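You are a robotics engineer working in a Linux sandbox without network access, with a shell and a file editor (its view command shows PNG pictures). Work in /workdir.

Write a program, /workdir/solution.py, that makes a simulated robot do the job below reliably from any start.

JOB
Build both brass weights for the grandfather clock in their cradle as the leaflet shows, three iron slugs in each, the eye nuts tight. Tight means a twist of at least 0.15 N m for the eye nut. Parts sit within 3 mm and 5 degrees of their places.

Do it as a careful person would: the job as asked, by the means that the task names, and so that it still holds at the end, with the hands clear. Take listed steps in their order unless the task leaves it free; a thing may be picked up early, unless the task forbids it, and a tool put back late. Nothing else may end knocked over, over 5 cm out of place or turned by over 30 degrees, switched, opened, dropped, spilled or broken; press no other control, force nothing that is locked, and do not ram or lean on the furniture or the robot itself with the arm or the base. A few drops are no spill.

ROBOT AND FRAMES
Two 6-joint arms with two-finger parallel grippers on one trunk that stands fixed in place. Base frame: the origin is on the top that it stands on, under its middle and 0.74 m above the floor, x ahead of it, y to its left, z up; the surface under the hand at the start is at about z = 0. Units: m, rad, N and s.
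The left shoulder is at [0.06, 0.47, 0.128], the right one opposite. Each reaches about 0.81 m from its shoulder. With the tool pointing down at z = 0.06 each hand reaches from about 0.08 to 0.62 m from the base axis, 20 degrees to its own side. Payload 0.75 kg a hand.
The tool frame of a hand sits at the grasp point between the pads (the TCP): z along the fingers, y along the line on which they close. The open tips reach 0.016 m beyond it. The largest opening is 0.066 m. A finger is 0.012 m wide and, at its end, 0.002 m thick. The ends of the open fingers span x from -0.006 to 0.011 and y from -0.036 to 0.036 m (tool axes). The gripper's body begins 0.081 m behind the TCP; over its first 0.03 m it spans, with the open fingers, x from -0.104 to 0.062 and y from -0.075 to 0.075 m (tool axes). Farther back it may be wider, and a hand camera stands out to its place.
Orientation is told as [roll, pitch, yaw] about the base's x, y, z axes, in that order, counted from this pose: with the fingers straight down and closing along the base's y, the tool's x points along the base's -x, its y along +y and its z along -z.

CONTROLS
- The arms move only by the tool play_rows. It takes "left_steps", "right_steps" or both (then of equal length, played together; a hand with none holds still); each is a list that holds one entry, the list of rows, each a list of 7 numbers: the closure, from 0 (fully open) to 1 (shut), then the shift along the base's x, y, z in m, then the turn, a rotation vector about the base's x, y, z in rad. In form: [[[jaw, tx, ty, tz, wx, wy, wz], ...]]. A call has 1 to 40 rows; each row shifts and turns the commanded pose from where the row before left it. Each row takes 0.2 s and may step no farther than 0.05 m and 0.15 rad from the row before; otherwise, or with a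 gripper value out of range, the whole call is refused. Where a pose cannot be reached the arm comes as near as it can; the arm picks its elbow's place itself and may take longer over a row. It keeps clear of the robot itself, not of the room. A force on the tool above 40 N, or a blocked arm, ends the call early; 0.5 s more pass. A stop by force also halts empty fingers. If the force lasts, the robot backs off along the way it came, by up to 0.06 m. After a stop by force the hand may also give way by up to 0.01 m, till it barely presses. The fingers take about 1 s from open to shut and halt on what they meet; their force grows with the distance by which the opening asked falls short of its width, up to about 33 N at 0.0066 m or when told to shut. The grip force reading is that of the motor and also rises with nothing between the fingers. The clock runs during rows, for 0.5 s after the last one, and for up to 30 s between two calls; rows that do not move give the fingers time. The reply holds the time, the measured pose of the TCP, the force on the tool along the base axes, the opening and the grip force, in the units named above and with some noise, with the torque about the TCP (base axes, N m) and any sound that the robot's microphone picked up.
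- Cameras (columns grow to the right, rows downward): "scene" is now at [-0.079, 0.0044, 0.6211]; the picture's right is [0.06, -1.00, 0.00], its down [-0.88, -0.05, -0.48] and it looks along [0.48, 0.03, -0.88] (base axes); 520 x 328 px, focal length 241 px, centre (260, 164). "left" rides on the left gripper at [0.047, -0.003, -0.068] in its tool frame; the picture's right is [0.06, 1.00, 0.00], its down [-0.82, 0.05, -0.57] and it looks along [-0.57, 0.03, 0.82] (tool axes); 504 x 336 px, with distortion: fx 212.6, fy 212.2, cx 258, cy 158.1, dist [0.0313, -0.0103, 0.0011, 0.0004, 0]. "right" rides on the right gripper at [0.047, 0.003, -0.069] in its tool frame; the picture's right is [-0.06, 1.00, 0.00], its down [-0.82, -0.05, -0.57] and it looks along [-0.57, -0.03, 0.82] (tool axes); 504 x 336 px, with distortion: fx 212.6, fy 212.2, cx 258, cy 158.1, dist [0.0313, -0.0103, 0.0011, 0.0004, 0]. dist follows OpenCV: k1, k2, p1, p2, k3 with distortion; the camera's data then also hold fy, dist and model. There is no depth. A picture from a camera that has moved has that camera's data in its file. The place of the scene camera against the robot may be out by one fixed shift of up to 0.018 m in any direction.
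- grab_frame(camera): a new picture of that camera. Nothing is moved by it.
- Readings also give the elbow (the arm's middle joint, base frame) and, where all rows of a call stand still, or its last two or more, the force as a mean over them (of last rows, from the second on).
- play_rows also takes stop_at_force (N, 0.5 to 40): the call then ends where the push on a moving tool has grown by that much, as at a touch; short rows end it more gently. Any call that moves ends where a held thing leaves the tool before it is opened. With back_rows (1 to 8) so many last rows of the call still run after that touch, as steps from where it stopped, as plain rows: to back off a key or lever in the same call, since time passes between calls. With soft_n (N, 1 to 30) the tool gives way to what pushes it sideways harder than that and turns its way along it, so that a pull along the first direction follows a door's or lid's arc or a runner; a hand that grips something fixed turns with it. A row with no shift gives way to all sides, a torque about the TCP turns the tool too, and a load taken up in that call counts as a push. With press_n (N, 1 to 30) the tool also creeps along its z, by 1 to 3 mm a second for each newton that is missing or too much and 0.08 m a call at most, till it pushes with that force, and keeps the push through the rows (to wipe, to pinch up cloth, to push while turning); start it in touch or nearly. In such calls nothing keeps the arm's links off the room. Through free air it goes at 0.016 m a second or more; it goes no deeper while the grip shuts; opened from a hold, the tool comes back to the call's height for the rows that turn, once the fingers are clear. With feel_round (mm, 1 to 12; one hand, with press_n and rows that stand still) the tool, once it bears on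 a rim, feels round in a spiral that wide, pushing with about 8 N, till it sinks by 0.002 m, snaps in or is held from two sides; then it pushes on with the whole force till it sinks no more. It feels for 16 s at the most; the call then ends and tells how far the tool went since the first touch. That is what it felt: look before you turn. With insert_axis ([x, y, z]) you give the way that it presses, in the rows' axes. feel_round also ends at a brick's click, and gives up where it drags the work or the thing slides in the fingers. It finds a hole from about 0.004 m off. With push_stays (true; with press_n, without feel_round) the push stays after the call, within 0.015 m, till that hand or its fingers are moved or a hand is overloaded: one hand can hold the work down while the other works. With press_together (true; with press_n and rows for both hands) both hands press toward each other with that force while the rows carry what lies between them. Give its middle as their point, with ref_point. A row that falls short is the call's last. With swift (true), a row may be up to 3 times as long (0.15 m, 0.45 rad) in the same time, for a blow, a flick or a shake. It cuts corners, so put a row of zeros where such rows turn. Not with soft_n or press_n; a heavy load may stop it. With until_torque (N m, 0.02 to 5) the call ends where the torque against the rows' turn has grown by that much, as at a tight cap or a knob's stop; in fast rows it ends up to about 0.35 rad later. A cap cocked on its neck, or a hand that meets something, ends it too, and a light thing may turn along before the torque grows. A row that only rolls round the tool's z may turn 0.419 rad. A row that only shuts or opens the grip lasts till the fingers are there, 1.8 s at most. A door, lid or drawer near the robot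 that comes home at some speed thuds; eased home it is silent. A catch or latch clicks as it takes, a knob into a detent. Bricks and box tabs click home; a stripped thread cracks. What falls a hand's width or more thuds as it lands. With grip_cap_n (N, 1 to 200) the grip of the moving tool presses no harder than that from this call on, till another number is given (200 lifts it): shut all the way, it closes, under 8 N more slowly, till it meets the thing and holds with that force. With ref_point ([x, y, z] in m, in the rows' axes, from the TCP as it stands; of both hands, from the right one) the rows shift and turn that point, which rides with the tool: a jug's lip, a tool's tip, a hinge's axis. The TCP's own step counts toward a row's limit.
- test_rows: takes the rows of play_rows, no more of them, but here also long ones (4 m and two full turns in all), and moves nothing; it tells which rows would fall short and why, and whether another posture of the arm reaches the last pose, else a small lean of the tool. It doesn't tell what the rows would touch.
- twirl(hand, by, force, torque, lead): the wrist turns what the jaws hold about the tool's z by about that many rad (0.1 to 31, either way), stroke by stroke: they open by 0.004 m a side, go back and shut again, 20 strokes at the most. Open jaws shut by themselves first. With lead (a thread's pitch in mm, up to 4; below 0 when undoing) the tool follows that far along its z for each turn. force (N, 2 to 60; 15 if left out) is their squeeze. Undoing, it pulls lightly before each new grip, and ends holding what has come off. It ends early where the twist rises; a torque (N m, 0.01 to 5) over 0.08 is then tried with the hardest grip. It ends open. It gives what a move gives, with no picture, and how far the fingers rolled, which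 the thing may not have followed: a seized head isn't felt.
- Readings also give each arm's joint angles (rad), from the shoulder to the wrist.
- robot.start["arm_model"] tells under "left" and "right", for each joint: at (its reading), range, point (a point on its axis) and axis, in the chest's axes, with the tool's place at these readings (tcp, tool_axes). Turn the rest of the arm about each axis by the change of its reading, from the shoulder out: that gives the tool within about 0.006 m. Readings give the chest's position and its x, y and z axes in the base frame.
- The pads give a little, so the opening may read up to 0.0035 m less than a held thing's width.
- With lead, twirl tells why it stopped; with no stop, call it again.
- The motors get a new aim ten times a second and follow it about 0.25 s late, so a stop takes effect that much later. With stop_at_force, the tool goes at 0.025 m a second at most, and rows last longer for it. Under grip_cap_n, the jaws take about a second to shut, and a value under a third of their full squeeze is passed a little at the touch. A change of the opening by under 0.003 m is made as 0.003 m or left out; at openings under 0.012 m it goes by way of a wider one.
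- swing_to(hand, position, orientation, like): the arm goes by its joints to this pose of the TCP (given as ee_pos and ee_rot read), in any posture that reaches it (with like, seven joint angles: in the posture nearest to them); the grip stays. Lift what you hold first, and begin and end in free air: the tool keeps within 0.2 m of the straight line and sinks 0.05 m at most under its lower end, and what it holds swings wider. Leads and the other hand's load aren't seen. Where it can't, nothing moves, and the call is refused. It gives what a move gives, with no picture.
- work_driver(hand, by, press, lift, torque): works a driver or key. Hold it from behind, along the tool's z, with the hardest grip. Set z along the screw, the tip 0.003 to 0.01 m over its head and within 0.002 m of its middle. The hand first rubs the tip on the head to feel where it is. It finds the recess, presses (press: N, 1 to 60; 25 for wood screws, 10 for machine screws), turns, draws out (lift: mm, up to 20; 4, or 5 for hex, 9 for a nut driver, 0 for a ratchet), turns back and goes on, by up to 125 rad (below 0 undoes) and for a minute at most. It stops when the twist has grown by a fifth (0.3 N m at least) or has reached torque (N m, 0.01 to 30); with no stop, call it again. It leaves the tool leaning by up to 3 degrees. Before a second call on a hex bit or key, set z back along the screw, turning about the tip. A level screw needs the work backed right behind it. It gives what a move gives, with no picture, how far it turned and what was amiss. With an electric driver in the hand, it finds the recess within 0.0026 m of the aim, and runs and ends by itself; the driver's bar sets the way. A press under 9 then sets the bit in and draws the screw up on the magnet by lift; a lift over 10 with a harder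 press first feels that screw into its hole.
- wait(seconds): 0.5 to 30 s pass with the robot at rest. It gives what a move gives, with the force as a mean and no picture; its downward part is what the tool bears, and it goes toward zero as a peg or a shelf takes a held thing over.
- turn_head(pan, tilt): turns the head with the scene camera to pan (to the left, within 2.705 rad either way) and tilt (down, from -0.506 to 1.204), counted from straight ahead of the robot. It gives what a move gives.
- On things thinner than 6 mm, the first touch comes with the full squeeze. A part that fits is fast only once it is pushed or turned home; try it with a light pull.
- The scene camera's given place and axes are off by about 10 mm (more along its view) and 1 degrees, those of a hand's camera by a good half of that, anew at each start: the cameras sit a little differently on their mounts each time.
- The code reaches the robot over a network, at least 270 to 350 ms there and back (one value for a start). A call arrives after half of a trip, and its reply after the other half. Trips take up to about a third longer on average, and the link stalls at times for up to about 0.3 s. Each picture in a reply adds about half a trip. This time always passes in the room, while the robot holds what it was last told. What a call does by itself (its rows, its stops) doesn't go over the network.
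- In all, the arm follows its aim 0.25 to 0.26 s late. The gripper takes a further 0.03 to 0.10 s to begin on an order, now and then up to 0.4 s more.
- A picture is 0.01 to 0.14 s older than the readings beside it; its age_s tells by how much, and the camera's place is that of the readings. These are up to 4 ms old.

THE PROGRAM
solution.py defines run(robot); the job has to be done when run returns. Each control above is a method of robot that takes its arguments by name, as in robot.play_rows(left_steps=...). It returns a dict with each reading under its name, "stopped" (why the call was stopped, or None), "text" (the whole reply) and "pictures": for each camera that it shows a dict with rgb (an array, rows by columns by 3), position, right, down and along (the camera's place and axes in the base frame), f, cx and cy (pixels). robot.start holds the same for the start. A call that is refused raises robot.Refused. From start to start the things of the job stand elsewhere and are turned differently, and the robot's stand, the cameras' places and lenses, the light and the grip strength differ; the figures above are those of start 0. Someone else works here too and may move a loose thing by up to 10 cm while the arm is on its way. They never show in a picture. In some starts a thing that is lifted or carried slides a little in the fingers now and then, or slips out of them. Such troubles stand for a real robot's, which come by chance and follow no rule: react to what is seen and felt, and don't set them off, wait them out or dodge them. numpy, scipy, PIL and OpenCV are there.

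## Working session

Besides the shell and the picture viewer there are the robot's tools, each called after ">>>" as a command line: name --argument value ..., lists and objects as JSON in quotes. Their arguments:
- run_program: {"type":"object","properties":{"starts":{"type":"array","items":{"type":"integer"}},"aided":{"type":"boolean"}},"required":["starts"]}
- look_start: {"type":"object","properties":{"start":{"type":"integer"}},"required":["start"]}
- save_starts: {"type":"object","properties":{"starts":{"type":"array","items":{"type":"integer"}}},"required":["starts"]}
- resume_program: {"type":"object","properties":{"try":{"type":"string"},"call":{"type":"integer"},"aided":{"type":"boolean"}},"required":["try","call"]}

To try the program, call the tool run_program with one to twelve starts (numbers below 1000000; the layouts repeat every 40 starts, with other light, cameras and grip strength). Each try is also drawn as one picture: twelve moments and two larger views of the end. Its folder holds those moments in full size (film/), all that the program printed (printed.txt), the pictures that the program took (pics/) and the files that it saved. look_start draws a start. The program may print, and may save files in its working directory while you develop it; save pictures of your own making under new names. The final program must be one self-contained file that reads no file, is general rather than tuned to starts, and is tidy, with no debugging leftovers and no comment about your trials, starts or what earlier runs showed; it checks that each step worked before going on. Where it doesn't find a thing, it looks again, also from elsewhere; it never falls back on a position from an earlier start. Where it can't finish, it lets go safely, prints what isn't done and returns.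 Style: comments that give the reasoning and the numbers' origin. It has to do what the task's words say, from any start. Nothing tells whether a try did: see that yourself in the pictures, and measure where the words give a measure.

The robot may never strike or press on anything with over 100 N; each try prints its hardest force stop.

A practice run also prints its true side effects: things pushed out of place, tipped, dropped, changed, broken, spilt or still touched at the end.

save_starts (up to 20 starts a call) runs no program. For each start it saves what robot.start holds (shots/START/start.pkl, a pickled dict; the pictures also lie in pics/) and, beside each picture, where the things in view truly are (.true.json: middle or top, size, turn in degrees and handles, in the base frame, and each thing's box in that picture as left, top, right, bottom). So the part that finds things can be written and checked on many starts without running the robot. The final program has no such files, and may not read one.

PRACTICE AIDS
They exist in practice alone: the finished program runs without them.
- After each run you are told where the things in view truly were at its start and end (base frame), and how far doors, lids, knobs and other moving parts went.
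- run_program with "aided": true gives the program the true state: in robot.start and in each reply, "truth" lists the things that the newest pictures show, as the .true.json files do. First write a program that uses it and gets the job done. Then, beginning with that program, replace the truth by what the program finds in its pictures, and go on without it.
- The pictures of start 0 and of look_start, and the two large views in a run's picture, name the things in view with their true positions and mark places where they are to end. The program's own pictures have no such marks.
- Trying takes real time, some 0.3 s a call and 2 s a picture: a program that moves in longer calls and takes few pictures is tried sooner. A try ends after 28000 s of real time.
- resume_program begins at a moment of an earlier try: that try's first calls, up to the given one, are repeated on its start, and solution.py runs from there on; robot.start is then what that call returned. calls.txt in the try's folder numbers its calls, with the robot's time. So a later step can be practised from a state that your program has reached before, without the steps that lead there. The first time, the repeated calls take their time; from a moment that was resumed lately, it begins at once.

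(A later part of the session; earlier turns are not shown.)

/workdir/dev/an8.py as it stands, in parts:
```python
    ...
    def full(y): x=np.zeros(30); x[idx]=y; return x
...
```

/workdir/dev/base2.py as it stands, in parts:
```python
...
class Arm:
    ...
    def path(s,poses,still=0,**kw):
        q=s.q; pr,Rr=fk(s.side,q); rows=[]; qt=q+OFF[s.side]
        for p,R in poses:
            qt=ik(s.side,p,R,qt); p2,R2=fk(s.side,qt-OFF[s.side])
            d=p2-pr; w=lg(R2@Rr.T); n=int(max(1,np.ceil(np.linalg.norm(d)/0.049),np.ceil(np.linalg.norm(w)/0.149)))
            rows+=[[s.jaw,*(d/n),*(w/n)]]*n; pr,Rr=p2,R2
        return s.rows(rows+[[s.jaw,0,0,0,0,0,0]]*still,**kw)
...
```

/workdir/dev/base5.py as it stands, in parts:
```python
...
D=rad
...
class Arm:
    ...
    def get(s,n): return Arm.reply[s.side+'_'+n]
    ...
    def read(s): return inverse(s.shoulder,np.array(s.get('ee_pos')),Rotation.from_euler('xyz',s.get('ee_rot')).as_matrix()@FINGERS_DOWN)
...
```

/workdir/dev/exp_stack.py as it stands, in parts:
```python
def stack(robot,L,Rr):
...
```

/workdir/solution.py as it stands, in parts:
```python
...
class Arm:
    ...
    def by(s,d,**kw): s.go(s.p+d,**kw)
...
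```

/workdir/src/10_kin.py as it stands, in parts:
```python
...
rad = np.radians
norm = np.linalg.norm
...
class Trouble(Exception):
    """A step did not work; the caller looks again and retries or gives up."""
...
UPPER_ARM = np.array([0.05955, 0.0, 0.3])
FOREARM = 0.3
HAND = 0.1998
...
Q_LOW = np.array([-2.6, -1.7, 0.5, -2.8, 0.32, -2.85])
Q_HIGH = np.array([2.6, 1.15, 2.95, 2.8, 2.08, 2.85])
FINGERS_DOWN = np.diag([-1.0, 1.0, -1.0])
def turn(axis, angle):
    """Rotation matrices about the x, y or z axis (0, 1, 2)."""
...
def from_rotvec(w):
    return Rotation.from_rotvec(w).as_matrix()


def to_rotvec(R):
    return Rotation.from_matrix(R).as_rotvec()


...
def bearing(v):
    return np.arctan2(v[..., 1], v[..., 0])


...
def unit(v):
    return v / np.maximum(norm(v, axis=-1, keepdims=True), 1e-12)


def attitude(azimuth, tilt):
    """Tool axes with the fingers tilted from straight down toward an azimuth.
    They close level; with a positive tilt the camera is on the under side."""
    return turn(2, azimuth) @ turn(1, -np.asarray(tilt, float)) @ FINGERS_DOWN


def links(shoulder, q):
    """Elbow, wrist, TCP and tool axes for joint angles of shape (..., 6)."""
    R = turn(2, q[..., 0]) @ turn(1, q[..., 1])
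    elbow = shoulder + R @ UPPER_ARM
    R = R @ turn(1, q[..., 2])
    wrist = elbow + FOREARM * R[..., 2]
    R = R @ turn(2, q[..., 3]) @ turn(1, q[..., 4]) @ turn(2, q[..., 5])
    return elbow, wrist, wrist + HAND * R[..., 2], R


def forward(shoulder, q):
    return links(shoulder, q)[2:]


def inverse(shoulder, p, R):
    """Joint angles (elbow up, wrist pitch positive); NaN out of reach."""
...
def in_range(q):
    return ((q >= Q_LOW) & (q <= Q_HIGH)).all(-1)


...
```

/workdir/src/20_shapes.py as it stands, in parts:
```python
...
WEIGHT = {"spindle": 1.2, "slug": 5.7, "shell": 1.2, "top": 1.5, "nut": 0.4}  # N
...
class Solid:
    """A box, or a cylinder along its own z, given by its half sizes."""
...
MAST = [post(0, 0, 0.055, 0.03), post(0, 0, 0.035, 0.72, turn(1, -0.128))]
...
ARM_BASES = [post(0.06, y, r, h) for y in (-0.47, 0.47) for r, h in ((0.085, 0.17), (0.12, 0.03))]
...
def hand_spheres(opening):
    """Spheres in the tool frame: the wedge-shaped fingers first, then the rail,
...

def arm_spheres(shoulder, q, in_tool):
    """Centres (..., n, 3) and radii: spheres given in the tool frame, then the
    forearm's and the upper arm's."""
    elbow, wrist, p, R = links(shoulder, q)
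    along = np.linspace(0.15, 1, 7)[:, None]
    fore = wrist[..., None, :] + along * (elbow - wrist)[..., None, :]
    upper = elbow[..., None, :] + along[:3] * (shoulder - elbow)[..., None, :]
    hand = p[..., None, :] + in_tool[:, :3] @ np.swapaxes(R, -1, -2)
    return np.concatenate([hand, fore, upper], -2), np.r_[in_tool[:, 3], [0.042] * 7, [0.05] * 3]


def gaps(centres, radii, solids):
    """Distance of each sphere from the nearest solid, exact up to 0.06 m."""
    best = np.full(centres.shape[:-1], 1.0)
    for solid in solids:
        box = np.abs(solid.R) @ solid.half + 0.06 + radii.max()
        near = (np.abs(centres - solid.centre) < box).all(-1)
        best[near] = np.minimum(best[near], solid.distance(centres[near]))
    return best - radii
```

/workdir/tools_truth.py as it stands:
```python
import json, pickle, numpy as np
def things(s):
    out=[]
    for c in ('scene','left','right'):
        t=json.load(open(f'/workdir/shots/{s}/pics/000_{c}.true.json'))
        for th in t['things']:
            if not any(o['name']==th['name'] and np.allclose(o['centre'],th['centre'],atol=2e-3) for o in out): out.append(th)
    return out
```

View /workdir/pics/s.png

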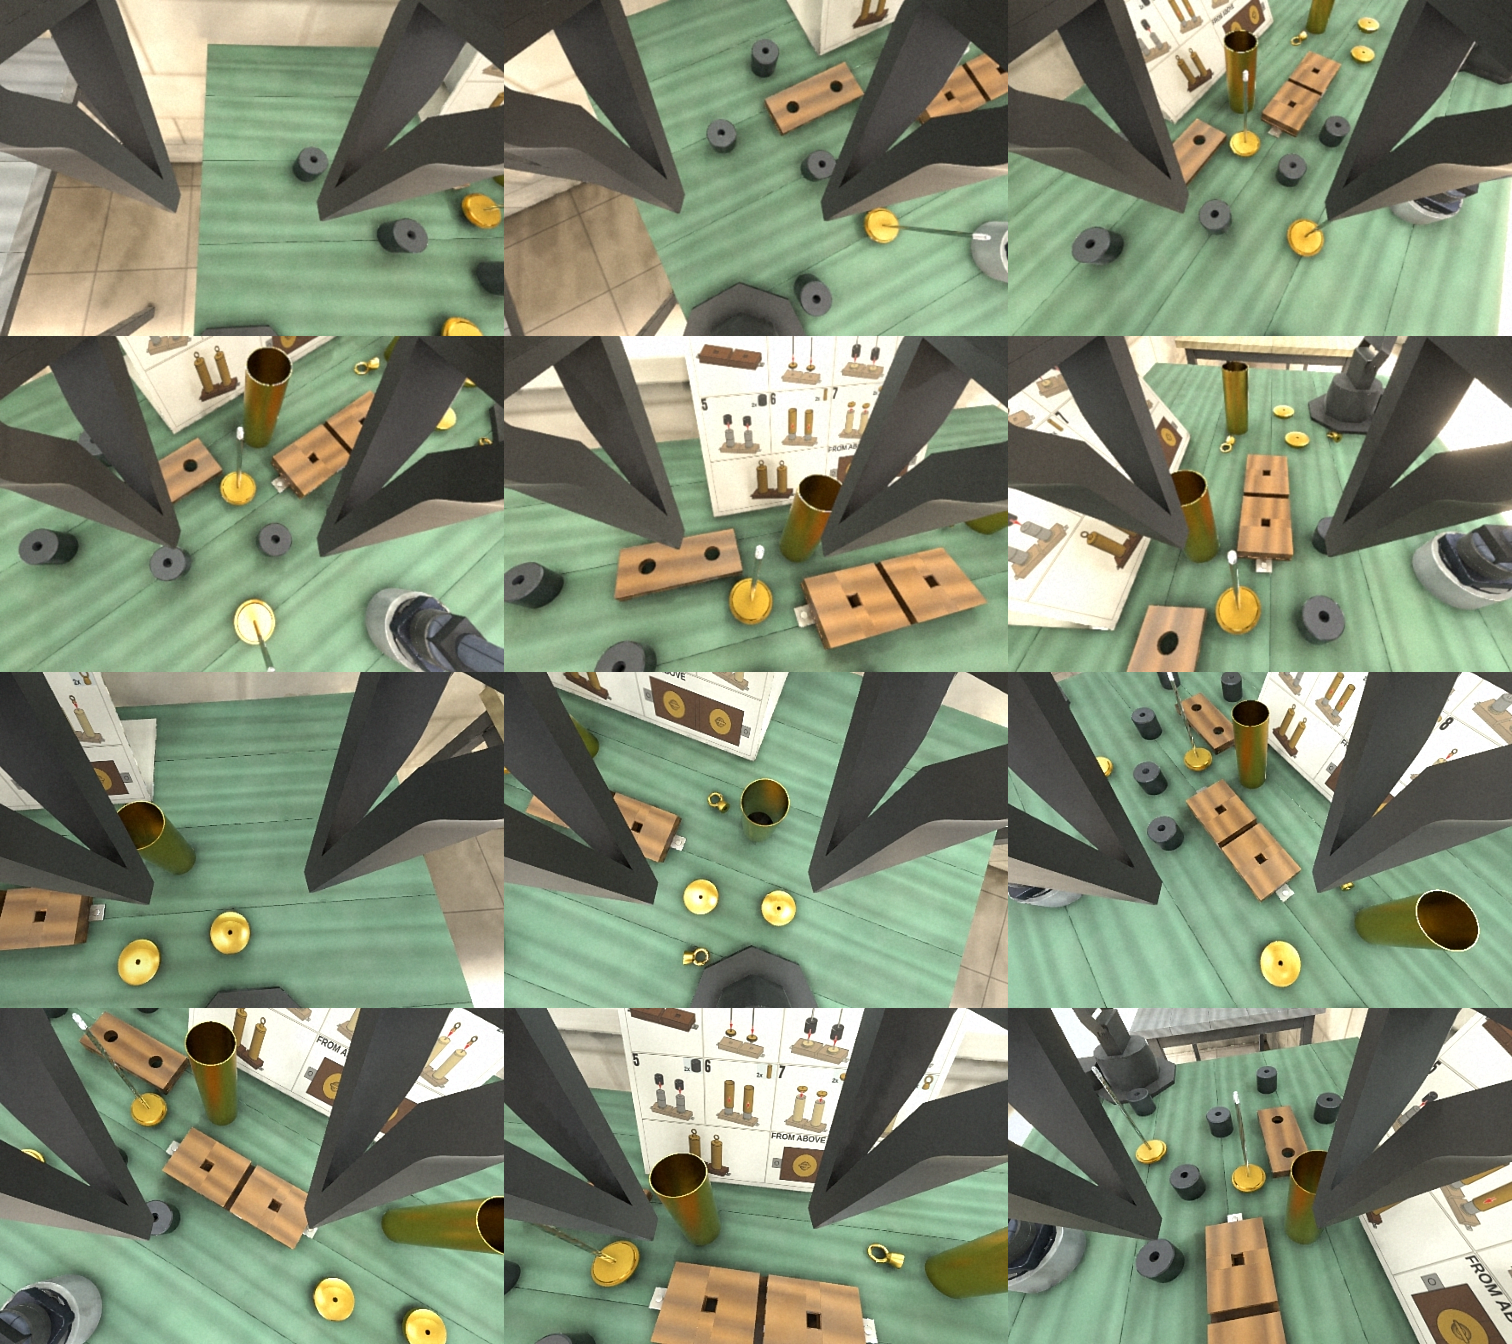

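```bash
cd /workdir; python3 - <<'E'
import pickle,numpy as np,cv2,sys
from tools_truth import things
for s in (0,2,9,13,37):
    for t in things(s):
        if t['name'] in('leaflet','parts board') or t.get('tilt',0) not in (0,103): print(s,t)
import json
print(json.load(open('start0/pics/000_left.json')))
S=pickle.load(open('shots/5/start.pkl','rb')); print(S.keys()); print(S['pictures']['left'].keys())
A=np.array([[*t['centre'][:2],t['yaw']] for s in range(40) for t in things(s) if t['name']=='leaflet']); print(A.min(0),A.max(0))
E
cat runs/025_start0/calls.txt | tail -5; ls -la --time-style=full-iso runs/018_start0 | head -12;  ls -la --time-style=full-iso runs/017_start0 | head -6
```

```text
0 {'name': 'parts board', 'centre': [0.39, 0.26, 0.009], 'size': [0.17, 0.072, 0.018], 'yaw': -90.0, 'tilt': 0, 'foot_top_z': [0.0, 0.018], 'box': [151, 110, 212, 135]}
0 {'name': 'leaflet', 'centre': [0.558, 0.031, 0.133], 'size': [0.42, 0.193, 0.265], 'yaw': -91.0, 'tilt': 0, 'foot_top_z': [0.0, 0.265], 'box': [186, 0, 331, 113]}
2 {'name': 'weight spindle', 'centre': [0.205, 0.447, 0.076], 'size': [0.057, 0.057, 0.175], 'yaw': 15.0, 'tilt': 33, 'foot_top_z': [-0.012, 0.165], 'box': [126, 157, 147, 191]}
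2 {'name': 'parts board', 'centre': [0.44, 0.31, 0.009], 'size': [0.17, 0.072, 0.018], 'yaw': -90.0, 'tilt': 0, 'foot_top_z': [0.0, 0.018], 'box': [187, 127, 235, 150]}
9 {'name': 'weight spindle', 'centre': [0.41, 0.334, 0.076], 'size': [0.057, 0.057, 0.175], 'yaw': 97.0, 'tilt': 33, 'foot_top_z': [-0.012, 0.165], 'box': [78, 95, 146, 134]}
9 {'name': 'parts board', 'centre': [0.437, 0.18, 0.009], 'size': [0.17, 0.072, 0.018], 'yaw': -60.0, 'tilt': 0, 'foot_top_z': [0.0, 0.018], 'box': [148, 96, 214, 142]}
9 {'name': 'leaflet', 'centre': [0.616, -0.142, 0.133], 'size': [0.42, 0.193, 0.265], 'yaw': -92.0, 'tilt': 0, 'foot_top_z': [0.0, 0.265], 'box': [212, 0, 374, 95]}
13 {'name': 'parts board', 'centre': [0.39, 0.16, 0.009], 'size': [0.17, 0.072, 0.018], 'yaw': -90.0, 'tilt': 0, 'foot_top_z': [0.0, 0.018], 'box': [166, 134, 230, 161]}
13 {'name': 'leaflet', 'centre': [0.561, -0.107, 0.133], 'size': [0.42, 0.193, 0.265], 'yaw': -90.0, 'tilt': 0, 'foot_top_z': [0.0, 0.265], 'box': [209, 7, 373, 127]}
37 {'name': 'weight spindle', 'centre': [0.359, 0.483, 0.076], 'size': [0.057, 0.057, 0.175], 'yaw': 26.0, 'tilt': 33, 'foot_top_z': [-0.012, 0.165], 'box': [94, 139, 150, 169]}
37 {'name': 'parts board', 'centre': [0.438, 0.35, 0.009], 'size': [0.17, 0.072, 0.018], 'yaw': -73.0, 'tilt': 0, 'foot_top_z': [0.0, 0.018], 'box': [152, 138, 204, 163]}
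37 {'name': 'leaflet', 'centre': [0.671, 0.022, 0.133], 'size': [0.42, 0.193, 0.265], 'yaw': -89.0, 'tilt': 0, 'foot_top_z': [0.0, 0.265], 'box': [218, 39, 345, 130]}
{'position': [0.264, 0.1669, 0.3262], 'right': [-0.0572, 0.9983, 0.0169], 'down': [0.8255, 0.0377, 0.5632], 'along': [0.5615, 0.0462, -0.8262], 'f': 212.6, 'cx': 258.0, 'cy': 158.1, 'fy': 212.2, 'dist': [0.0313, -0.0103, 0.0011, 0.0004, 0], 'model': 'radial', 'age_s': 0.055}
dict_keys(['stopped', 'text', 'clock', 'left_ee_pos', 'left_ee_rot', 'left_ft_force', 'left_wrist_torque', 'left_opening', 'left_gripper_force', 'left_joint angles', 'left_elbow', 'right_ee_pos', 'right_ee_rot', 'right_ft_force', 'right_wrist_torque', 'right_opening', 'right_gripper_force', 'right_joint angles', 'right_elbow', 'chest position', 'chest axes', 'head pan, tilt', 'pictures', 'arm_model'])
dict_keys(['position', 'right', 'down', 'along', 'f', 'cx', 'cy', 'fy', 'dist', 'model', 'age_s', 'rgb'])
[  0.47   -0.176 -96.   ] [ 6.81e-01  8.00e-02 -8.30e+01]
1114 1773.6 s play_rows
1115 1775.0 s play_rows
1116 1776.2 s play_rows
1117 1777.6 s play_rows
1118 1778.9 s play_rows
total 16108
drwxr-xr-x  4 agent agent    4096 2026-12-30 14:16:06.213291238 +0000 .
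drwxr-xr-x 28 agent agent    4096 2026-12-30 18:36:39.413950621 +0000 ..
-rw-r--r--  1 agent agent    7787 1970-01-01 00:00:00.000000000 +0000 calls.txt
drwxr-xr-x  2 agent agent    4096 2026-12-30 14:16:06.169291237 +0000 film
-rw-r--r--  1 agent agent 1658325 1970-01-01 00:00:00.000000000 +0000 film.png
-rw-r--r--  1 agent agent 9721352 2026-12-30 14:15:43.937290299 +0000 log.pkl
-rw-r--r--  1 agent agent   87951 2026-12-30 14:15:43.944147340 +0000 mlog.pkl
-rw-r--r--  1 agent agent  232507 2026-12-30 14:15:38.369290064 +0000 n_down.png
-rw-r--r--  1 agent agent  232924 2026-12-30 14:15:40.585290158 +0000 n_open.png
-rw-r--r--  1 agent agent  251896 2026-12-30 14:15:00.305288459 +0000 n_pre.png
-rw-r--r--  1 agent agent  242393 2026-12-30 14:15:43.933290299 +0000 n_stood.png
total 13136
drwxr-xr-x  4 agent agent    4096 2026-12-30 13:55:51.905240021 +0000 .
drwxr-xr-x 28 agent agent    4096 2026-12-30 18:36:39.413950621 +0000 ..
-rw-r--r--  1 agent agent    7233 1970-01-01 00:00:00.000000000 +0000 calls.txt
drwxr-xr-x  2 agent agent    4096 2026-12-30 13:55:51.837240018 +0000 film
-rw-r--r--  1 agent agent 1654054 1970-01-01 00:00:00.000000000 +0000 film.png
```

```bash
cd /workdir; ls -la --time-style=full-iso runs/018_start0/*.png | awk '{print $7,$9}' | sort | sed -n '1,3p;$p'; cat > dev/design_survey.py <<'E'
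import sys,pickle; sys.path.insert(0,'.')
exec(open('src/10_kin.py').read()); exec(open('src/20_shapes.py').read())
from tools_truth import things
np.set_printoptions(precision=3,suppress=True,linewidth=200)
L=pickle.load(open('runs/006_start13/log.pkl','rb'))
G=np.array([l[2]['rgb'].astype(float) for l in L if l[1]=='left']); green=(G[...,1]>G[...,0]*1.15)&(G[...,1]>G[...,2]*1.15)&(G[...,1]>90)
free=ndimage.binary_opening(green.sum(0)>=2,iterations=2); free=ndimage.binary_erosion(free,iterations=12); print('free',free.mean())
cv2.imwrite('pics/free.png',free*255)
sh=np.array([0.06,0.47,0.128])
mt=np.array([0.047,-0.0028,-0.0685]); al=unit(np.array([-0.574,0.0345,0.818])); ri=unit(np.array([0.06,0.998,0])); ri=unit(ri-al*(ri@al)); mR=np.array([ri,np.cross(al,ri),al]).T
SIG=np.r_[rad([1.5,.6,.6,3,3,3]),[.006]*3,[.005]*2,[.006]*3,[.01]*3]
def tool(q,c):
    p,R=forward(sh,q+c[:6]); B=from_rotvec(np.r_[c[9:11],0]); return B@(p-sh)+sh+c[6:9],B@R
def cam(q,c):
    p,R=tool(q,c); return p+R@(mt+c[11:14]),R@from_rotvec(c[14:17])@mR
def proj(X,t,R):
    c=(X-t)@R; return c[:,:2]/np.maximum(c[:,2:],1e-3)*212+[258,158],c[:,2]
rng=np.random.default_rng(0)
PTS=np.array([t['centre'][:2] for s in range(40) for t in things(s) if t['name'] not in('leaflet','parts board')])
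PTS=np.r_[PTS,PTS*[1,-1]]; PTS=PTS[PTS[:,1]>-0.2]; PTS=np.c_[PTS,np.full(len(PTS),0.02)]
gx,gy=np.meshgrid(np.arange(-0.02,0.74,0.04),np.arange(0,0.65,0.04)); GRID=np.c_[gx.ravel(),gy.ravel(),np.full(gx.size,0.02)]
GRID=GRID[(norm(GRID[:,:2]-sh[:2],axis=1)>0.13)&(norm(GRID[:,:2],axis=1)>0.09)&(norm(GRID[:,None,:2]-PTS[None,:,:2],axis=2).min(1)<0.09)]
zone=[Solid([0.70,-0.0,0.133],[0.33,0.40,0.133]),Solid([0.3,0,0.0875],[0.6,0.8,0.0875])]
def vis(X,t,R):
    uv,z=proj(X,t,R); ok=(z>0.05)&(uv[:,0]>0)&(uv[:,0]<503)&(uv[:,1]>0)&(uv[:,1]<335)
    ok[ok]=free[uv[ok,1].astype(int),uv[ok,0].astype(int)]
    d=X-t; ok&=(norm(d,axis=1)<0.6)&(-d[:,2]/norm(d,axis=1)>0.5)
    hid=(t[0]<0.55)&(X[:,0]>0.62)&(np.abs(X[:,1])<0.22)
    return ok&~hid,uv
C=[]; H=hand_spheres(0.066)
while len(C)<2500:
    row=(rng.integers(2,13)*0.05,rng.integers(0,12)*0.05,rng.choice([0.22,0.26,0.31]),rng.integers(-12,12)*15,rng.choice([-45,-30,-15,0,15,30]))
    q=inverse(sh,np.array(row[:3]),attitude(rad(row[3]),rad(row[4])))
    if not in_range(q) or abs(q[3])>1.9 or abs(q[5])>2.6 or q[2]<0.65 or q[0]>0.6 or q[0]<-1.6: continue
    c,r=arm_spheres(sh,q,H)
    if gaps(c[:-3],r[:-3],zone).min()<0.02 or gaps(c[:-3],r[:-3],MAST+ARM_BASES).min()<0.05: continue
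    t,R=cam(q,np.zeros(17)); ok,uv=vis(PTS,t,R)
    if ok.mean()<0.15: continue
    J=np.stack([(proj(PTS[ok],*cam(q,np.eye(17)[i]*1e-5))[0]-uv[ok]).ravel()/1e-5 for i in range(17)],1)
    C.append((row,q,J.T@J*(9/len(PTS))/0.4**2,vis(GRID,t,R)[0],vis(GRID*[1,-1,1],t,R)[0]))
W=[]
while len(W)<200:
    p=np.array([rng.uniform(.15,.45),rng.uniform(-.15,.45),rng.choice([0.03,0.2])]); q=inverse(sh,p,attitude(bearing(p-sh)+rng.uniform(-1,1),rad(rng.uniform(0,55))))
    if in_range(q): W.append(np.stack([(tool(q,np.eye(17)[i]*1e-5)[0]-tool(q,np.zeros(17))[0])/1e-5 for i in range(17)],1))
W=np.concatenate(W); WW=W.T@W/200
I=np.array([c[2] for c in C]); V=np.array([c[3]*1.+c[4] for c in C]); P0=np.diag(1/SIG**2)
def cost(Is,Vs): return np.sqrt(np.einsum('...ij,ji',np.linalg.inv(Is+P0),WW))*1000+3*(np.maximum(0,4.5-Vs)**2).mean(-1)
for N in (10,12):
  best=None
  for rep in range(4):
    S=list(rng.choice(len(C),N))
    for it in range(3*N):
        S.pop(0); k=cost(I[S].sum(0)+I,V[S].sum(0)+V); S.append(int(k.argmin()))
    if best is None or k.min()<best[0]: best=(k.min(),S)
  S=best[1]; print(N,'cost',best[0],'tcp mm',np.sqrt(np.trace(np.linalg.inv(I[S].sum(0)+P0)@WW))*1000,'cover',np.bincount(V[S].sum(0).astype(int)))
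  for i in S: print('  ',np.array(C[i][0]),C[i][1])
E
python3 dev/design_survey.py
```

```text
00:00:00.000000000 runs/018_start0/film.png
14:04:22.841261571 runs/018_start0/sp_obs1.png
14:05:01.625263207 runs/018_start0/sp_obs3.png
14:15:43.933290299 runs/018_start0/n_stood.png
free 0.5185421390778534
10 cost 1.5811231240645858 tcp mm 0.7602569823323023 cover [ 0  0  2 17 75 71 55 28  6]
   [   0.25    0.35    0.31 -120.    -45.  ] [-1.113 -0.292  1.8    0.712  2.023  1.174]
   [ 0.35  0.25  0.31 90.    0.  ] [-0.649  0.057  1.224  0.     1.86  -2.22 ]
   [  0.6    0.25   0.31 135.   -45.  ] [-0.266  0.367  0.987 -0.403  1.107 -2.569]
   [  0.3    0.45   0.31  90.   -30.  ] [ 0.321 -0.335  1.731 -0.522  1.882 -1.378]
   [   0.35    0.25    0.31 -180.    -45.  ] [-0.976 -0.307  1.813  0.676  1.214  2.061]
   [  0.15   0.1    0.26 120.   -45.  ] [-1.493 -0.361  2.027  0.442  0.792  2.495]
   [  0.3    0.4    0.26  15.   -15.  ] [-0.193 -0.209  1.716 -0.119  1.869 -0.476]
   [  0.2    0.45   0.31 -60.   -15.  ] [-0.372 -0.558  1.828  0.185  2.071  0.748]
   [   0.2     0.05    0.26 -120.    -15.  ] [-1.33   0.48   0.799  0.203  2.045  0.841]
   [  0.55   0.35   0.31  90.   -45.  ] [ 0.043  0.547  0.691 -0.821  1.834 -1.782]
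12 cost 0.8084030132757213 tcp mm 0.6696234857166661 cover [ 0  0  0  1 38 86 70 44 14  1]
   [  0.6    0.25   0.31 135.   -45.  ] [-0.266  0.367  0.987 -0.403  1.107 -2.569]
   [  0.3    0.45   0.31  90.   -30.  ] [ 0.321 -0.335  1.731 -0.522  1.882 -1.378]
   [  0.3    0.4    0.31 -60.   -15.  ] [-0.408 -0.204  1.542  0.171  2.009  0.697]
   [  0.2    0.05   0.31 135.   -30.  ] [-1.375  0.006  1.379  0.291  1.32   2.542]
   [   0.55    0.35    0.31 -150.    -30.  ] [-0.399  0.322  0.947  0.41   1.54   2.276]
   [  0.15   0.1    0.26 120.   -45.  ] [-1.493 -0.361  2.027  0.442  0.792  2.495]
   [   0.3     0.3     0.31 -120.    -45.  ] [-1.046 -0.07   1.574  0.732  1.981  1.232]
   [  0.6    0.25   0.31 135.   -45.  ] [-0.266  0.367  0.987 -0.403  1.107 -2.569]
   [  0.4    0.35   0.31  30.   -15.  ] [-0.24   0.171  1.096 -0.204  2.056 -0.842]
   [0.2  0.55 0.26 0.   0.  ] [ 0.519 -0.647  2.028  0.     1.76   0.519]
   [   0.25    0.15    0.22 -135.     30.  ] [-0.763  0.01   1.675 -0.526  1.483  1.647]
   [   0.25    0.35    0.31 -120.    -45.  ] [-1.113 -0.292  1.8    0.712  2.023  1.174][ WARN:0@0.567] global loadsave.cpp:1063 imwrite_ Unsupported depth image for selected encoder is fallbacked to CV_8U.
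```

```bash
cd /workdir; for d in runs/006_start0 runs/006_start13 runs/006_start29; do ls -la --time-style=full-iso $d/left00.png $d/right18.png | awk '{print $7,$9}'; tail -1 $d/calls.txt; done; ls -la --time-style=full-iso runs/018_start0/*.png | awk '{print substr($7,1,8),$9}' | sort | tr '\n' ' ' | sed 's#runs/018_start0/##g'; grep -n grab runs/018_start0/calls.txt | tr '\n' ' '; nproc
```

```text
10:15:57.808992142 runs/006_start0/left00.png
10:17:42.288687923 runs/006_start0/right18.png
82 142.2 s play_rows
10:15:56.564795502 runs/006_start13/left00.png
10:17:38.499643532 runs/006_start13/right18.png
82 140.2 s play_rows
10:15:57.244683492 runs/006_start29/left00.png
10:17:35.812687650 runs/006_start29/right18.png
82 139.2 s play_rows
00:00:00 film.png 14:04:22 sp_obs1.png 14:05:01 sp_obs3.png 14:05:33 sl0_obs.png 14:05:35 sl0_own.png 14:07:17 sl1_obs.png 14:07:18 sl1_own.png 14:09:12 sl2_obs.png 14:09:13 sl2_own.png 14:10:58 sh_obs.png 14:10:59 sh_own.png 14:13:12 top_obs.png 14:13:13 top_own.png 14:14:42 top_obs4.png 14:15:00 n_pre.png 14:15:07 n_up.png 14:15:17 n_turned.png 14:15:38 n_down.png 14:15:40 n_open.png 14:15:43 n_stood.png 25:25 41.3 s grab_frame 46:46 69.8 s grab_frame 62:62 99.2 s grab_frame 63:63 99.8 s grab_frame 117:117 181.1 s grab_frame 118:118 181.7 s grab_frame 181:181 275.0 s grab_frame 182:182 275.7 s grab_frame 235:235 356.5 s grab_frame 236:236 357.0 s grab_frame 290:290 437.1 s grab_frame 291:291 437.7 s grab_frame 323:323 479.9 s grab_frame 336:336 503.0 s grab_frame 340:340 508.4 s grab_frame 343:343 516.1 s grab_frame 356:356 532.8 s grab_frame 358:358 534.9 s grab_frame 361:361 538.7 s grab_frame 2
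```

```bash
cd /workdir; grep -h '!!' runs/*/printed.txt | sed 's/[0-9.]\+/N/g' | cut -c1-330 | sort | uniq -c | sort -rn | head -20; python3 - <<'E'
import pickle
S=pickle.load(open('shots/5/start.pkl','rb')); print(S['text']); print(S['left_ee_pos'],S['left_ee_rot'],S['stopped'])
E
sed -i 's/rng.choice(\[0.22,0.26,0.31\])/rng.choice([0.24,0.28,0.33])/; s/zone).min()<0.02/zone).min()<0.04/; s/S.append(int(k.argmin()))/k=k+9*(np.abs(QS[:,None]-QS[S]).max(2).min(1)<0.35); S.append(int(k.argmin()))/; s/^I=np.array/QS=np.array([c[1] for c in C]); I=np.array/; s/for N in (10,12)/for N in (12,)/; s/range(4):/range(8):/' dev/design_survey.py; python3 dev/design_survey.py 2>/dev/null
```

```text
      3   !! right N ['stopped in row N (right hand): the held thing left the tool; the commanded pose is now the measured one']
      1   !! right ['stopped in row N (right hand): the held thing left the tool; the commanded pose is now the measured one']
clock: 0.0
left_ee_pos: [0.3393, 0.0958, 0.2134]
left_ee_rot: [0.017, 0.014, -0.005]
left_ft_force: [-0.2, 1.5, -0.2]
left_wrist_torque: [-0.03, 0.0, 0.0]
left_opening: 0.0659
left_gripper_force: 0.0
left_joint angles: [0.93, 0.407, 0.0, 1.052, 0.0, 1.705, 0.923]
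left_elbow: [0.164, 0.3309, 0.3801]
right_ee_pos: [0.3353, -0.2497, 0.2607]
right_ee_rot: [-0.012, 0.016, 0.005]
right_ft_force: [0.5, 0.2, 0.5]
right_wrist_torque: [0.04, 0.03, -0.03]
right_opening: 0.0659
right_gripper_force: 0.0
right_joint angles: [0.675, -0.003, 0.0, 1.468, 0.0, 1.7, 0.668]
right_elbow: [0.1061, -0.4328, 0.428]
chest position: [-0.0003, -0.0001, 0.128]
chest axes: [[1.0, 0.0004, 0.0], [-0.0004, 1.0, 0.0], [0.0, 0.0, 1.0]]
head pan, tilt: [-0.072, 1.049]
[0.3393, 0.0958, 0.2134] [0.017, 0.014, -0.005] None
free 0.5185421390778534
12 cost 1.4762533627648766 tcp mm 0.6229069060719631 cover [ 0  5  1  0 19 80 85 45 17  1  1]
   [   0.25    0.35    0.28 -105.    -45.  ] [-1.032 -0.199  1.812  0.61   2.051  0.942]
   [ 0.35  0.3   0.33 45.   15.  ] [-0.684 -0.06   1.319  0.271  1.845 -1.391]
   [ 0.3   0.25  0.33 90.    0.  ] [-0.742 -0.057  1.292  0.     1.907 -2.313]
   [   0.2     0.15    0.28 -150.    -45.  ] [-1.526  0.106  1.46   0.727  1.906  1.222]
   [  0.6    0.4    0.33 120.   -45.  ] [ 0.111  0.479  0.737 -0.705  1.551 -2.108]
   [  0.1    0.05   0.24 -15.   -15.  ] [-1.366  0.297  1.155 -0.24   1.803 -1.146]
   [   0.35    0.3     0.33 -165.    -45.  ] [-0.932 -0.327  1.764  0.729  1.406  1.936]
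   [   0.55    0.35    0.33 -150.    -30.  ] [-0.399  0.357  0.821  0.41   1.623  2.312]
   [   0.15    0.55    0.33 -105.    -15.  ] [ 0.374 -0.822  1.88   0.223  1.917  2.3  ]
   [  0.35   0.3    0.33  75.   -15.  ] [-0.377 -0.063  1.322 -0.27   1.842 -1.764]
   [  0.15   0.1    0.28 120.   -45.  ] [-1.493 -0.365  1.963  0.416  0.854  2.533]
   [   0.25    0.2     0.24 -120.     30.  ] [-0.653 -0.187  1.827 -0.523  1.446  1.493]
```

```bash
cd /workdir; cat > dev/order_survey.py <<'E'
exec(open('src/10_kin.py').read()); exec(open('src/20_shapes.py').read())
np.set_printoptions(precision=3,suppress=True,linewidth=200)
T=[(0.25,0.35,0.28,-105,-45),(0.35,0.3,0.33,45,15),(0.3,0.25,0.33,90,0),(0.2,0.15,0.28,-150,-45),(0.6,0.4,0.33,120,-45),(0.1,0.05,0.24,-15,-15),(0.35,0.3,0.33,-165,-45),(0.55,0.35,0.33,-150,-30),(0.15,0.55,0.33,-105,-15),(0.35,0.3,0.33,75,-15),(0.15,0.1,0.28,120,-45),(0.25,0.2,0.24,-120,30)]
sh=np.array([0.06,0.47,0.128]); PARK=np.array([0,-0.7,1.9,0,1.8,0]); print(forward(sh,PARK))
Q=[PARK]+[inverse(sh,np.array(t[:3]),attitude(rad(t[3]),rad(t[4]))) for t in T]
zone=[Solid([0.70,-0.0,0.133],[0.33,0.40,0.133]),Solid([0.3,0,0.0875],[0.6,0.8,0.0875])]; H=hand_spheres(0.066)
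n=len(Q); D=np.zeros((n,n)); G=np.zeros((n,n))
for i in range(n):
  for j in range(n):
    c,r=arm_spheres(sh,Q[i]+np.linspace(0,1,20)[:,None]*(Q[j]-Q[i]),H)
    G[i,j]=min(gaps(c[:,:-3],r[:-3],zone).min(),gaps(c[:,:-3],r[:-3],MAST+ARM_BASES).min()-0.01)
    D[i,j]=np.abs(Q[i]-Q[j]).max()+10*(G[i,j]<0.035)
rng=np.random.default_rng(0); best=(99,)
L=lambda o:D[o[:-1],o[1:]].sum()
for rep in range(30):
    o=np.r_[0,rng.permutation(n-1)+1,0]
    for it in range(1500):
        i,j=np.sort(rng.integers(1,n,2)); p=o.copy(); p[i:j+1]=p[i:j+1][::-1]
        if L(p)<L(o): o=p
    if L(o)<best[0]: best=(L(o),o)
o=best[1]; print(best, G[o[:-1],o[1:]]); print([T[i-1] for i in o[1:-1]])
E
python3 dev/order_survey.py
```

```text
(array([0.22 , 0.47 , 0.307]), array([[-0.99 ,  0.   ,  0.141],
       [ 0.   ,  1.   ,  0.   ],
       [-0.141,  0.   , -0.99 ]]))
(np.float64(13.270747529349727), array([ 0, 12,  9,  8, 11,  7,  4,  1,  6,  3,  5, 10,  2,  0])) [0.038 0.036 0.047 0.038 0.045 0.043 0.063 0.046 0.048 0.041 0.047 0.042 0.046]
[(0.25, 0.2, 0.24, -120, 30), (0.15, 0.55, 0.33, -105, -15), (0.55, 0.35, 0.33, -150, -30), (0.15, 0.1, 0.28, 120, -45), (0.35, 0.3, 0.33, -165, -45), (0.2, 0.15, 0.28, -150, -45), (0.25, 0.35, 0.28, -105, -45), (0.1, 0.05, 0.24, -15, -15), (0.3, 0.25, 0.33, 90, 0), (0.6, 0.4, 0.33, 120, -45), (0.35, 0.3, 0.33, 75, -15), (0.35, 0.3, 0.33, 45, 15)]
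```

```bash
cd /workdir; cp src/10_kin.py dev/kin_old.py; cp src/20_shapes.py dev/shapes_old.py; python3 - <<'E'
s=open('src/10_kin.py').read()
i=s.index('def links(')
s=s[:i]+'''def links(q):
    """Elbow, wrist, TCP and tool axes, seen from the shoulder, for joint angles
    of shape (..., 6)."""
    R = turn(2, q[..., 0]) @ turn(1, q[..., 1])
    elbow = R @ UPPER_ARM
    R = R @ turn(1, q[..., 2])
    wrist = elbow + FOREARM * R[..., 2]
    R = R @ turn(2, q[..., 3]) @ turn(1, q[..., 4]) @ turn(2, q[..., 5])
    return elbow, wrist, wrist + HAND * R[..., 2], R


def inverse(p, R):
    """Joint angles (elbow up, wrist pitch positive); NaN out of reach."""
    w = p - HAND * R[..., 2]
    d, upper = norm(w, axis=-1), norm(UPPER_ARM)
    lean = np.arctan2(norm(w[..., :2], axis=-1), w[..., 2])
    with np.errstate(invalid="ignore"):
        first = lean - np.arccos((upper**2 + d**2 - FOREARM**2) / (2 * upper * d))
        second = lean + np.arccos((FOREARM**2 + d**2 - upper**2) / (2 * FOREARM * d))
    lift = first - np.arctan2(UPPER_ARM[0], UPPER_ARM[2])
    M = np.swapaxes(turn(2, bearing(w)) @ turn(1, second), -1, -2) @ R
    return np.stack([bearing(w), lift, second - lift,
                     np.arctan2(M[..., 1, 2], M[..., 0, 2]),
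                     np.arccos(np.clip(M[..., 2, 2], -1, 1)),
                     np.arctan2(M[..., 2, 1], -M[..., 2, 0])], -1)


def range_left(q):
    """How far the joints stay inside their ranges; negative if they do not."""
    return np.nan_to_num(np.minimum(q - Q_LOW, Q_HIGH - q).min(-1), nan=-1)


def rotation_angle(Ra, Rb):
    return np.arccos(np.clip(((Ra * Rb).sum((-1, -2)) - 1) / 2, -1, 1))
'''
open('src/10_kin.py','w').write(s)
s=open('src/20_shapes.py').read()
i=s.index('def arm_spheres'); j=s.index('def gaps')
s=s[:i]+s[j:]
open('src/20_shapes.py','w').write(s)
E
cat > src/30_arm.py <<'E'


# ---------------------------------------------------------------------- arms
# What is wrong with an arm's readings, anew at each start: the offsets of the
# six joints, the shift and tilt of its base, and the shift and turn of its
# camera's mount. These are the spreads that the task's description allows.
ERROR_SPREAD = np.r_[rad([1.5, 0.6, 0.6, 3, 3, 3]), [0.006] * 3, [0.005] * 2,
                     [0.005] * 3, [0.008] * 3]
# Measured from how far each joint trails its command: its stiffness (N m/rad),
# its friction (rad), and the part of the arm's weight that the motors leave
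# uncarried, as a force at the wrist (N).
STIFFNESS = np.array([43, 265, 227, 10, 37, 10.0])
FRICTION = np.array([3, 6, 4, 1, 1, 1]) * 1e-3
UNCARRIED = 10.0
PARK = np.array([0, -0.7, 1.9, 0, 1.8, 0])  # folded up high on the arm's own side


def camera_pose(picture):
    u, _, v = np.linalg.svd(np.array([picture[k] for k in ("right", "down", "along")]).T)
    return np.array(picture["position"], float), u @ v


class Arm:
    """One arm. Poses and joint angles are the true ones unless named 'read'."""

    def __init__(self, robot, side):
        self.robot, self.side, self.reply = robot, side, robot.start
        self.shoulder = np.array([0.06, 0.47 if side == "left" else -0.47, 0.128])
        self.errors = np.zeros(len(ERROR_SPREAD))
        self.jaw, self.held = 0.0, None
        _, _, p, R = links(self.read)
        eye, axes = camera_pose(robot.start["pictures"][side])
        self.mount = (eye - p - self.shoulder) @ R, R.T @ axes
        self.anchor()

    def reading(self, name):
        return np.array(self.reply[f"{self.side}_{name}"], float)

    @property
    def read(self):
        """Joint angles from the pose reading, which is finer than their own."""
        R = Rotation.from_euler("xyz", self.reading("ee_rot")).as_matrix() @ FINGERS_DOWN
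        return inverse(self.reading("ee_pos") - self.shoulder, R)

    @property
    def q(self):
        return self.read + self.errors[:6]

    def base(self, errors=None):
        errors = self.errors if errors is None else errors
        return self.shoulder + errors[6:9], turn(0, errors[9]) @ turn(1, errors[10])

    def pose(self, q=None):
        origin, axes = self.base()
        _, _, p, R = links(self.q if q is None else q)
        return origin + p @ axes.T, axes @ R

    def joints(self, p, R):
        origin, axes = self.base()
        return inverse((p - origin) @ axes, axes.T @ R)

    def camera(self, read, errors=None):
        """The camera's true place and axes at these joint readings."""
        errors = self.errors if errors is None else errors
        origin, axes = self.base(errors)
        _, _, p, R = links(read + errors[:6])
        return (origin + (p + R @ (self.mount[0] + errors[11:14])) @ axes.T,
                axes @ R @ from_rotvec(errors[14:17]) @ self.mount[1])

    def spheres(self, q, in_tool):
        """Centres (..., n, 3) and radii: the spheres given in the tool frame,
        then seven for the forearm and three for the upper arm."""
        origin, axes = self.base()
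        elbow, wrist, p, R = links(q)
        along = np.linspace(0.15, 1, 7)[:, None]
        centres = np.concatenate([p[..., None, :] + in_tool[:, :3] @ np.swapaxes(R, -1, -2),
                                  wrist[..., None, :] + along * (elbow - wrist)[..., None, :],
                                  elbow[..., None, :] * (1 - along[:3])], -2)
        return origin + centres @ axes.T, np.r_[in_tool[:, 3], [0.042] * 7, [0.05] * 3]

    def in_tool(self):
        """Spheres for the hand as it is now and for what it holds."""
        hand = hand_spheres(float(self.reading("opening")))
        return np.vstack([hand, self.held.spheres()]) if self.held else hand

    def anchor(self):
        """Rows are steps from the commanded pose, which no reading tells.
        Commanding the present pose makes it known without moving the arm."""
        self.command = self.read
        self.reply = self.robot.swing_to(
            hand=self.side, position=self.reading("ee_pos").tolist(),
            orientation=self.reading("ee_rot").tolist(),
            like=self.reading("joint angles").tolist())
        self.goal, self.trim, self.sliding = self.q, np.zeros(6), np.zeros(6)

    def play(self, rows, **options):
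        for i in range(0, len(rows), 40):
            steps = [[[self.jaw, *map(float, row)] for row in rows[i:i + 40]]]
            self.reply = self.robot.play_rows(**{f"{self.side}_steps": steps}, **options)
            if self.reply["stopped"]:
                reason = self.reply["stopped"]
                self.anchor()
                raise Trouble(f"the {self.side} arm was stopped: {reason}")

    def follow(self, path):
        """Pass through these joint angles, one a row. Each command leads its
        joint by the sag and by the friction in the way that the joint slides."""
        if not np.isfinite(path).all():
            raise Trouble(f"a pose is out of the {self.side} arm's reach")
        load = WEIGHT[self.held.kind] if self.held else 0.0
        rows, before = [], self.q
        for q in path:
            change, before = q - before, q
            self.sliding += (np.sign(change) - self.sliding) * np.minimum(np.abs(change) / 0.012, 1)
            _, wrist, p, _ = links(q + 1e-6 * np.eye(7, 6))
            energy = UNCARRIED * wrist[:, 2] + load * p[:, 2]
            sag = (energy[:6] - energy[6]) / 1e-6 / STIFFNESS
            command = q - self.errors[:6] + sag + FRICTION * self.sliding + self.trim
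            _, _, p, R = links(np.array([self.command, command]))
            step = np.r_[p[1] - p[0], to_rotvec(R[1] @ R[0].T)]
            n = int(max(norm(step[:3]) / 0.049, norm(step[3:]) / 0.149)) + 1
            rows += [step / n] * n
            self.command = command
        self.goal = path[-1]
        self.play(rows + [np.zeros(6)])

    def swing(self, corners):
        """Go through free air on straight lines in joint space, easing in and
        out of every corner, and more slowly with a part in the hand."""
        path, start = [], self.q
        for end in corners:
            line = start + np.linspace(0, 1, 41)[:, None] * (end - start)
            p, R = self.pose(line)
            cost = np.maximum(norm(np.diff(p, axis=0), axis=1) / 0.045,
                              rotation_angle(R[1:], R[:-1]) / 0.14)
            cost = np.r_[0, np.cumsum(np.maximum(cost, np.abs(end - start).max() / 40 / 0.14))]
            pace = np.r_[0.3, 0.7, np.ones(int(cost[-1] * (1.4 if self.held else 1))), 0.5, 0.2]
            share = np.interp(np.cumsum(pace) / pace.sum() * cost[-1], cost, np.linspace(0, 1, 41))
            path += list(start + share[:, None] * (end - start))
            start = end
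        self.trim = np.zeros(6)
        self.follow(np.array(path))

    def glide(self, p, R=None, step=0.02, gain=1.0):
        """Move straight from where the tool has got to, which also takes out
        what it trailed by. A gain under 1 damps the sideways correction, since
        the joints stick and slip."""
        R = self.pose(self.goal)[1] if R is None else R
        p0, R0 = self.pose()
        shift, twist = (p - p0) * [gain, gain, 1], gain * to_rotvec(R @ R0.T)
        n = int(max(norm(shift) / step, norm(twist) / 0.1)) + 1
        share = np.arange(1, n + 1)[:, None] / n
        self.trim = self.trim + self.goal - self.q
        self.follow(self.joints(p0 + share * shift, from_rotvec(share * twist) @ R0))

    def roll(self, angle):
        """Turn the last joint alone; such rows may be 0.419 rad long."""
        n = int(abs(angle) / 0.41) + 1
        row = np.r_[0, 0, 0, links(self.command)[3][:, 2] * angle / n]
        self.command = self.command + angle * np.eye(6)[5]
        self.goal = self.goal + angle * np.eye(6)[5]
        self.play([row] * n + [np.zeros(6)])

    def set_jaw(self, closure, **options):
        self.jaw = float(closure)
        self.play([np.zeros(6)], **options)

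    def photograph(self):
        """A picture, and the joint readings that belong to it."""
        picture = self.robot.grab_frame(camera=self.side)["pictures"][self.side]
        eye, axes = camera_pose(picture)
        R = axes @ self.mount[1].T
        return picture, inverse(eye - R @ self.mount[0] - self.shoulder, R)
E
cat > dev/hooks.py <<'E'


# ---- dev only
import pickle, time, traceback
np.set_printoptions(precision=4, suppress=True, linewidth=220)
class Recorder:
    def __init__(s, robot):
        s.robot, s.start, s.Refused = robot, robot.start, robot.Refused
        s.last = robot.start; s.n = 0; s.pics = []; s.truth = robot.start.get('truth'); s.tag = ''
    def __getattr__(s, name):
        def call(**kw):
            r = getattr(s.robot, name)(**kw); s.n += 1
            if r.get('truth') is not None: s.truth = r['truth']
            if name == 'grab_frame':
                P = dict(r['pictures'][kw['camera']]); P['png'] = cv2.imencode('.png', P.pop('rgb'))[1]
                s.pics.append(dict(side=kw['camera'], P=P, call=s.n, tag=s.tag, truth=r.get('truth'), reply={k: v for k, v in s.last.items() if k not in ('pictures', 'text', 'truth', 'arm_model')}))
            else: s.last = r
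            return r
        return call
    def save(s, **extra):
        st = {k: v for k, v in s.start.items() if k != 'pictures'}
        st['pictures'] = {c: {k: v for k, v in P.items() if k != 'rgb'} for c, P in s.start.get('pictures', {}).items()}
        pickle.dump(dict(start=st, pics=s.pics, **extra), open('log.pkl', 'wb'))
E
cat src/10_kin.py src/20_shapes.py src/30_arm.py dev/hooks.py - > solution.py <<'E'
SURVEY = [(0.25, 0.2, 0.24, -120, 30), (0.15, 0.55, 0.33, -105, -15), (0.55, 0.35, 0.33, -150, -30), (0.15, 0.1, 0.28, 120, -45), (0.35, 0.3, 0.33, -165, -45), (0.2, 0.15, 0.28, -150, -45), (0.25, 0.35, 0.28, -105, -45), (0.1, 0.05, 0.24, -15, -15), (0.3, 0.25, 0.33, 90, 0), (0.6, 0.4, 0.33, 120, -45), (0.35, 0.3, 0.33, 75, -15), (0.35, 0.3, 0.33, 45, 15)]
def run(robot):
    robot=Recorder(robot); arms=[Arm(robot,s) for s in('left','right')]; err=[]
    try:
        for a in arms:
            p,R=a.pose(); a.swing([a.joints(np.r_[p[:2],max(p[2],0.27)],R),PARK])
        for a,m in zip(arms,(1,-1)):
            for x,y,z,az,t in SURVEY:
                q=a.joints(np.array([x,m*y,z]),attitude(rad(m*az),rad(t))); a.swing([q]); a.photograph(); err.append(a.pose()[0]-a.pose(q)[0])
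            a.swing([PARK])
        print('arrival',np.mean(err,0)*1000,np.std(err,0)*1000,robot.last['clock'])
    finally: robot.save()
E
```

```text
(no output)
```

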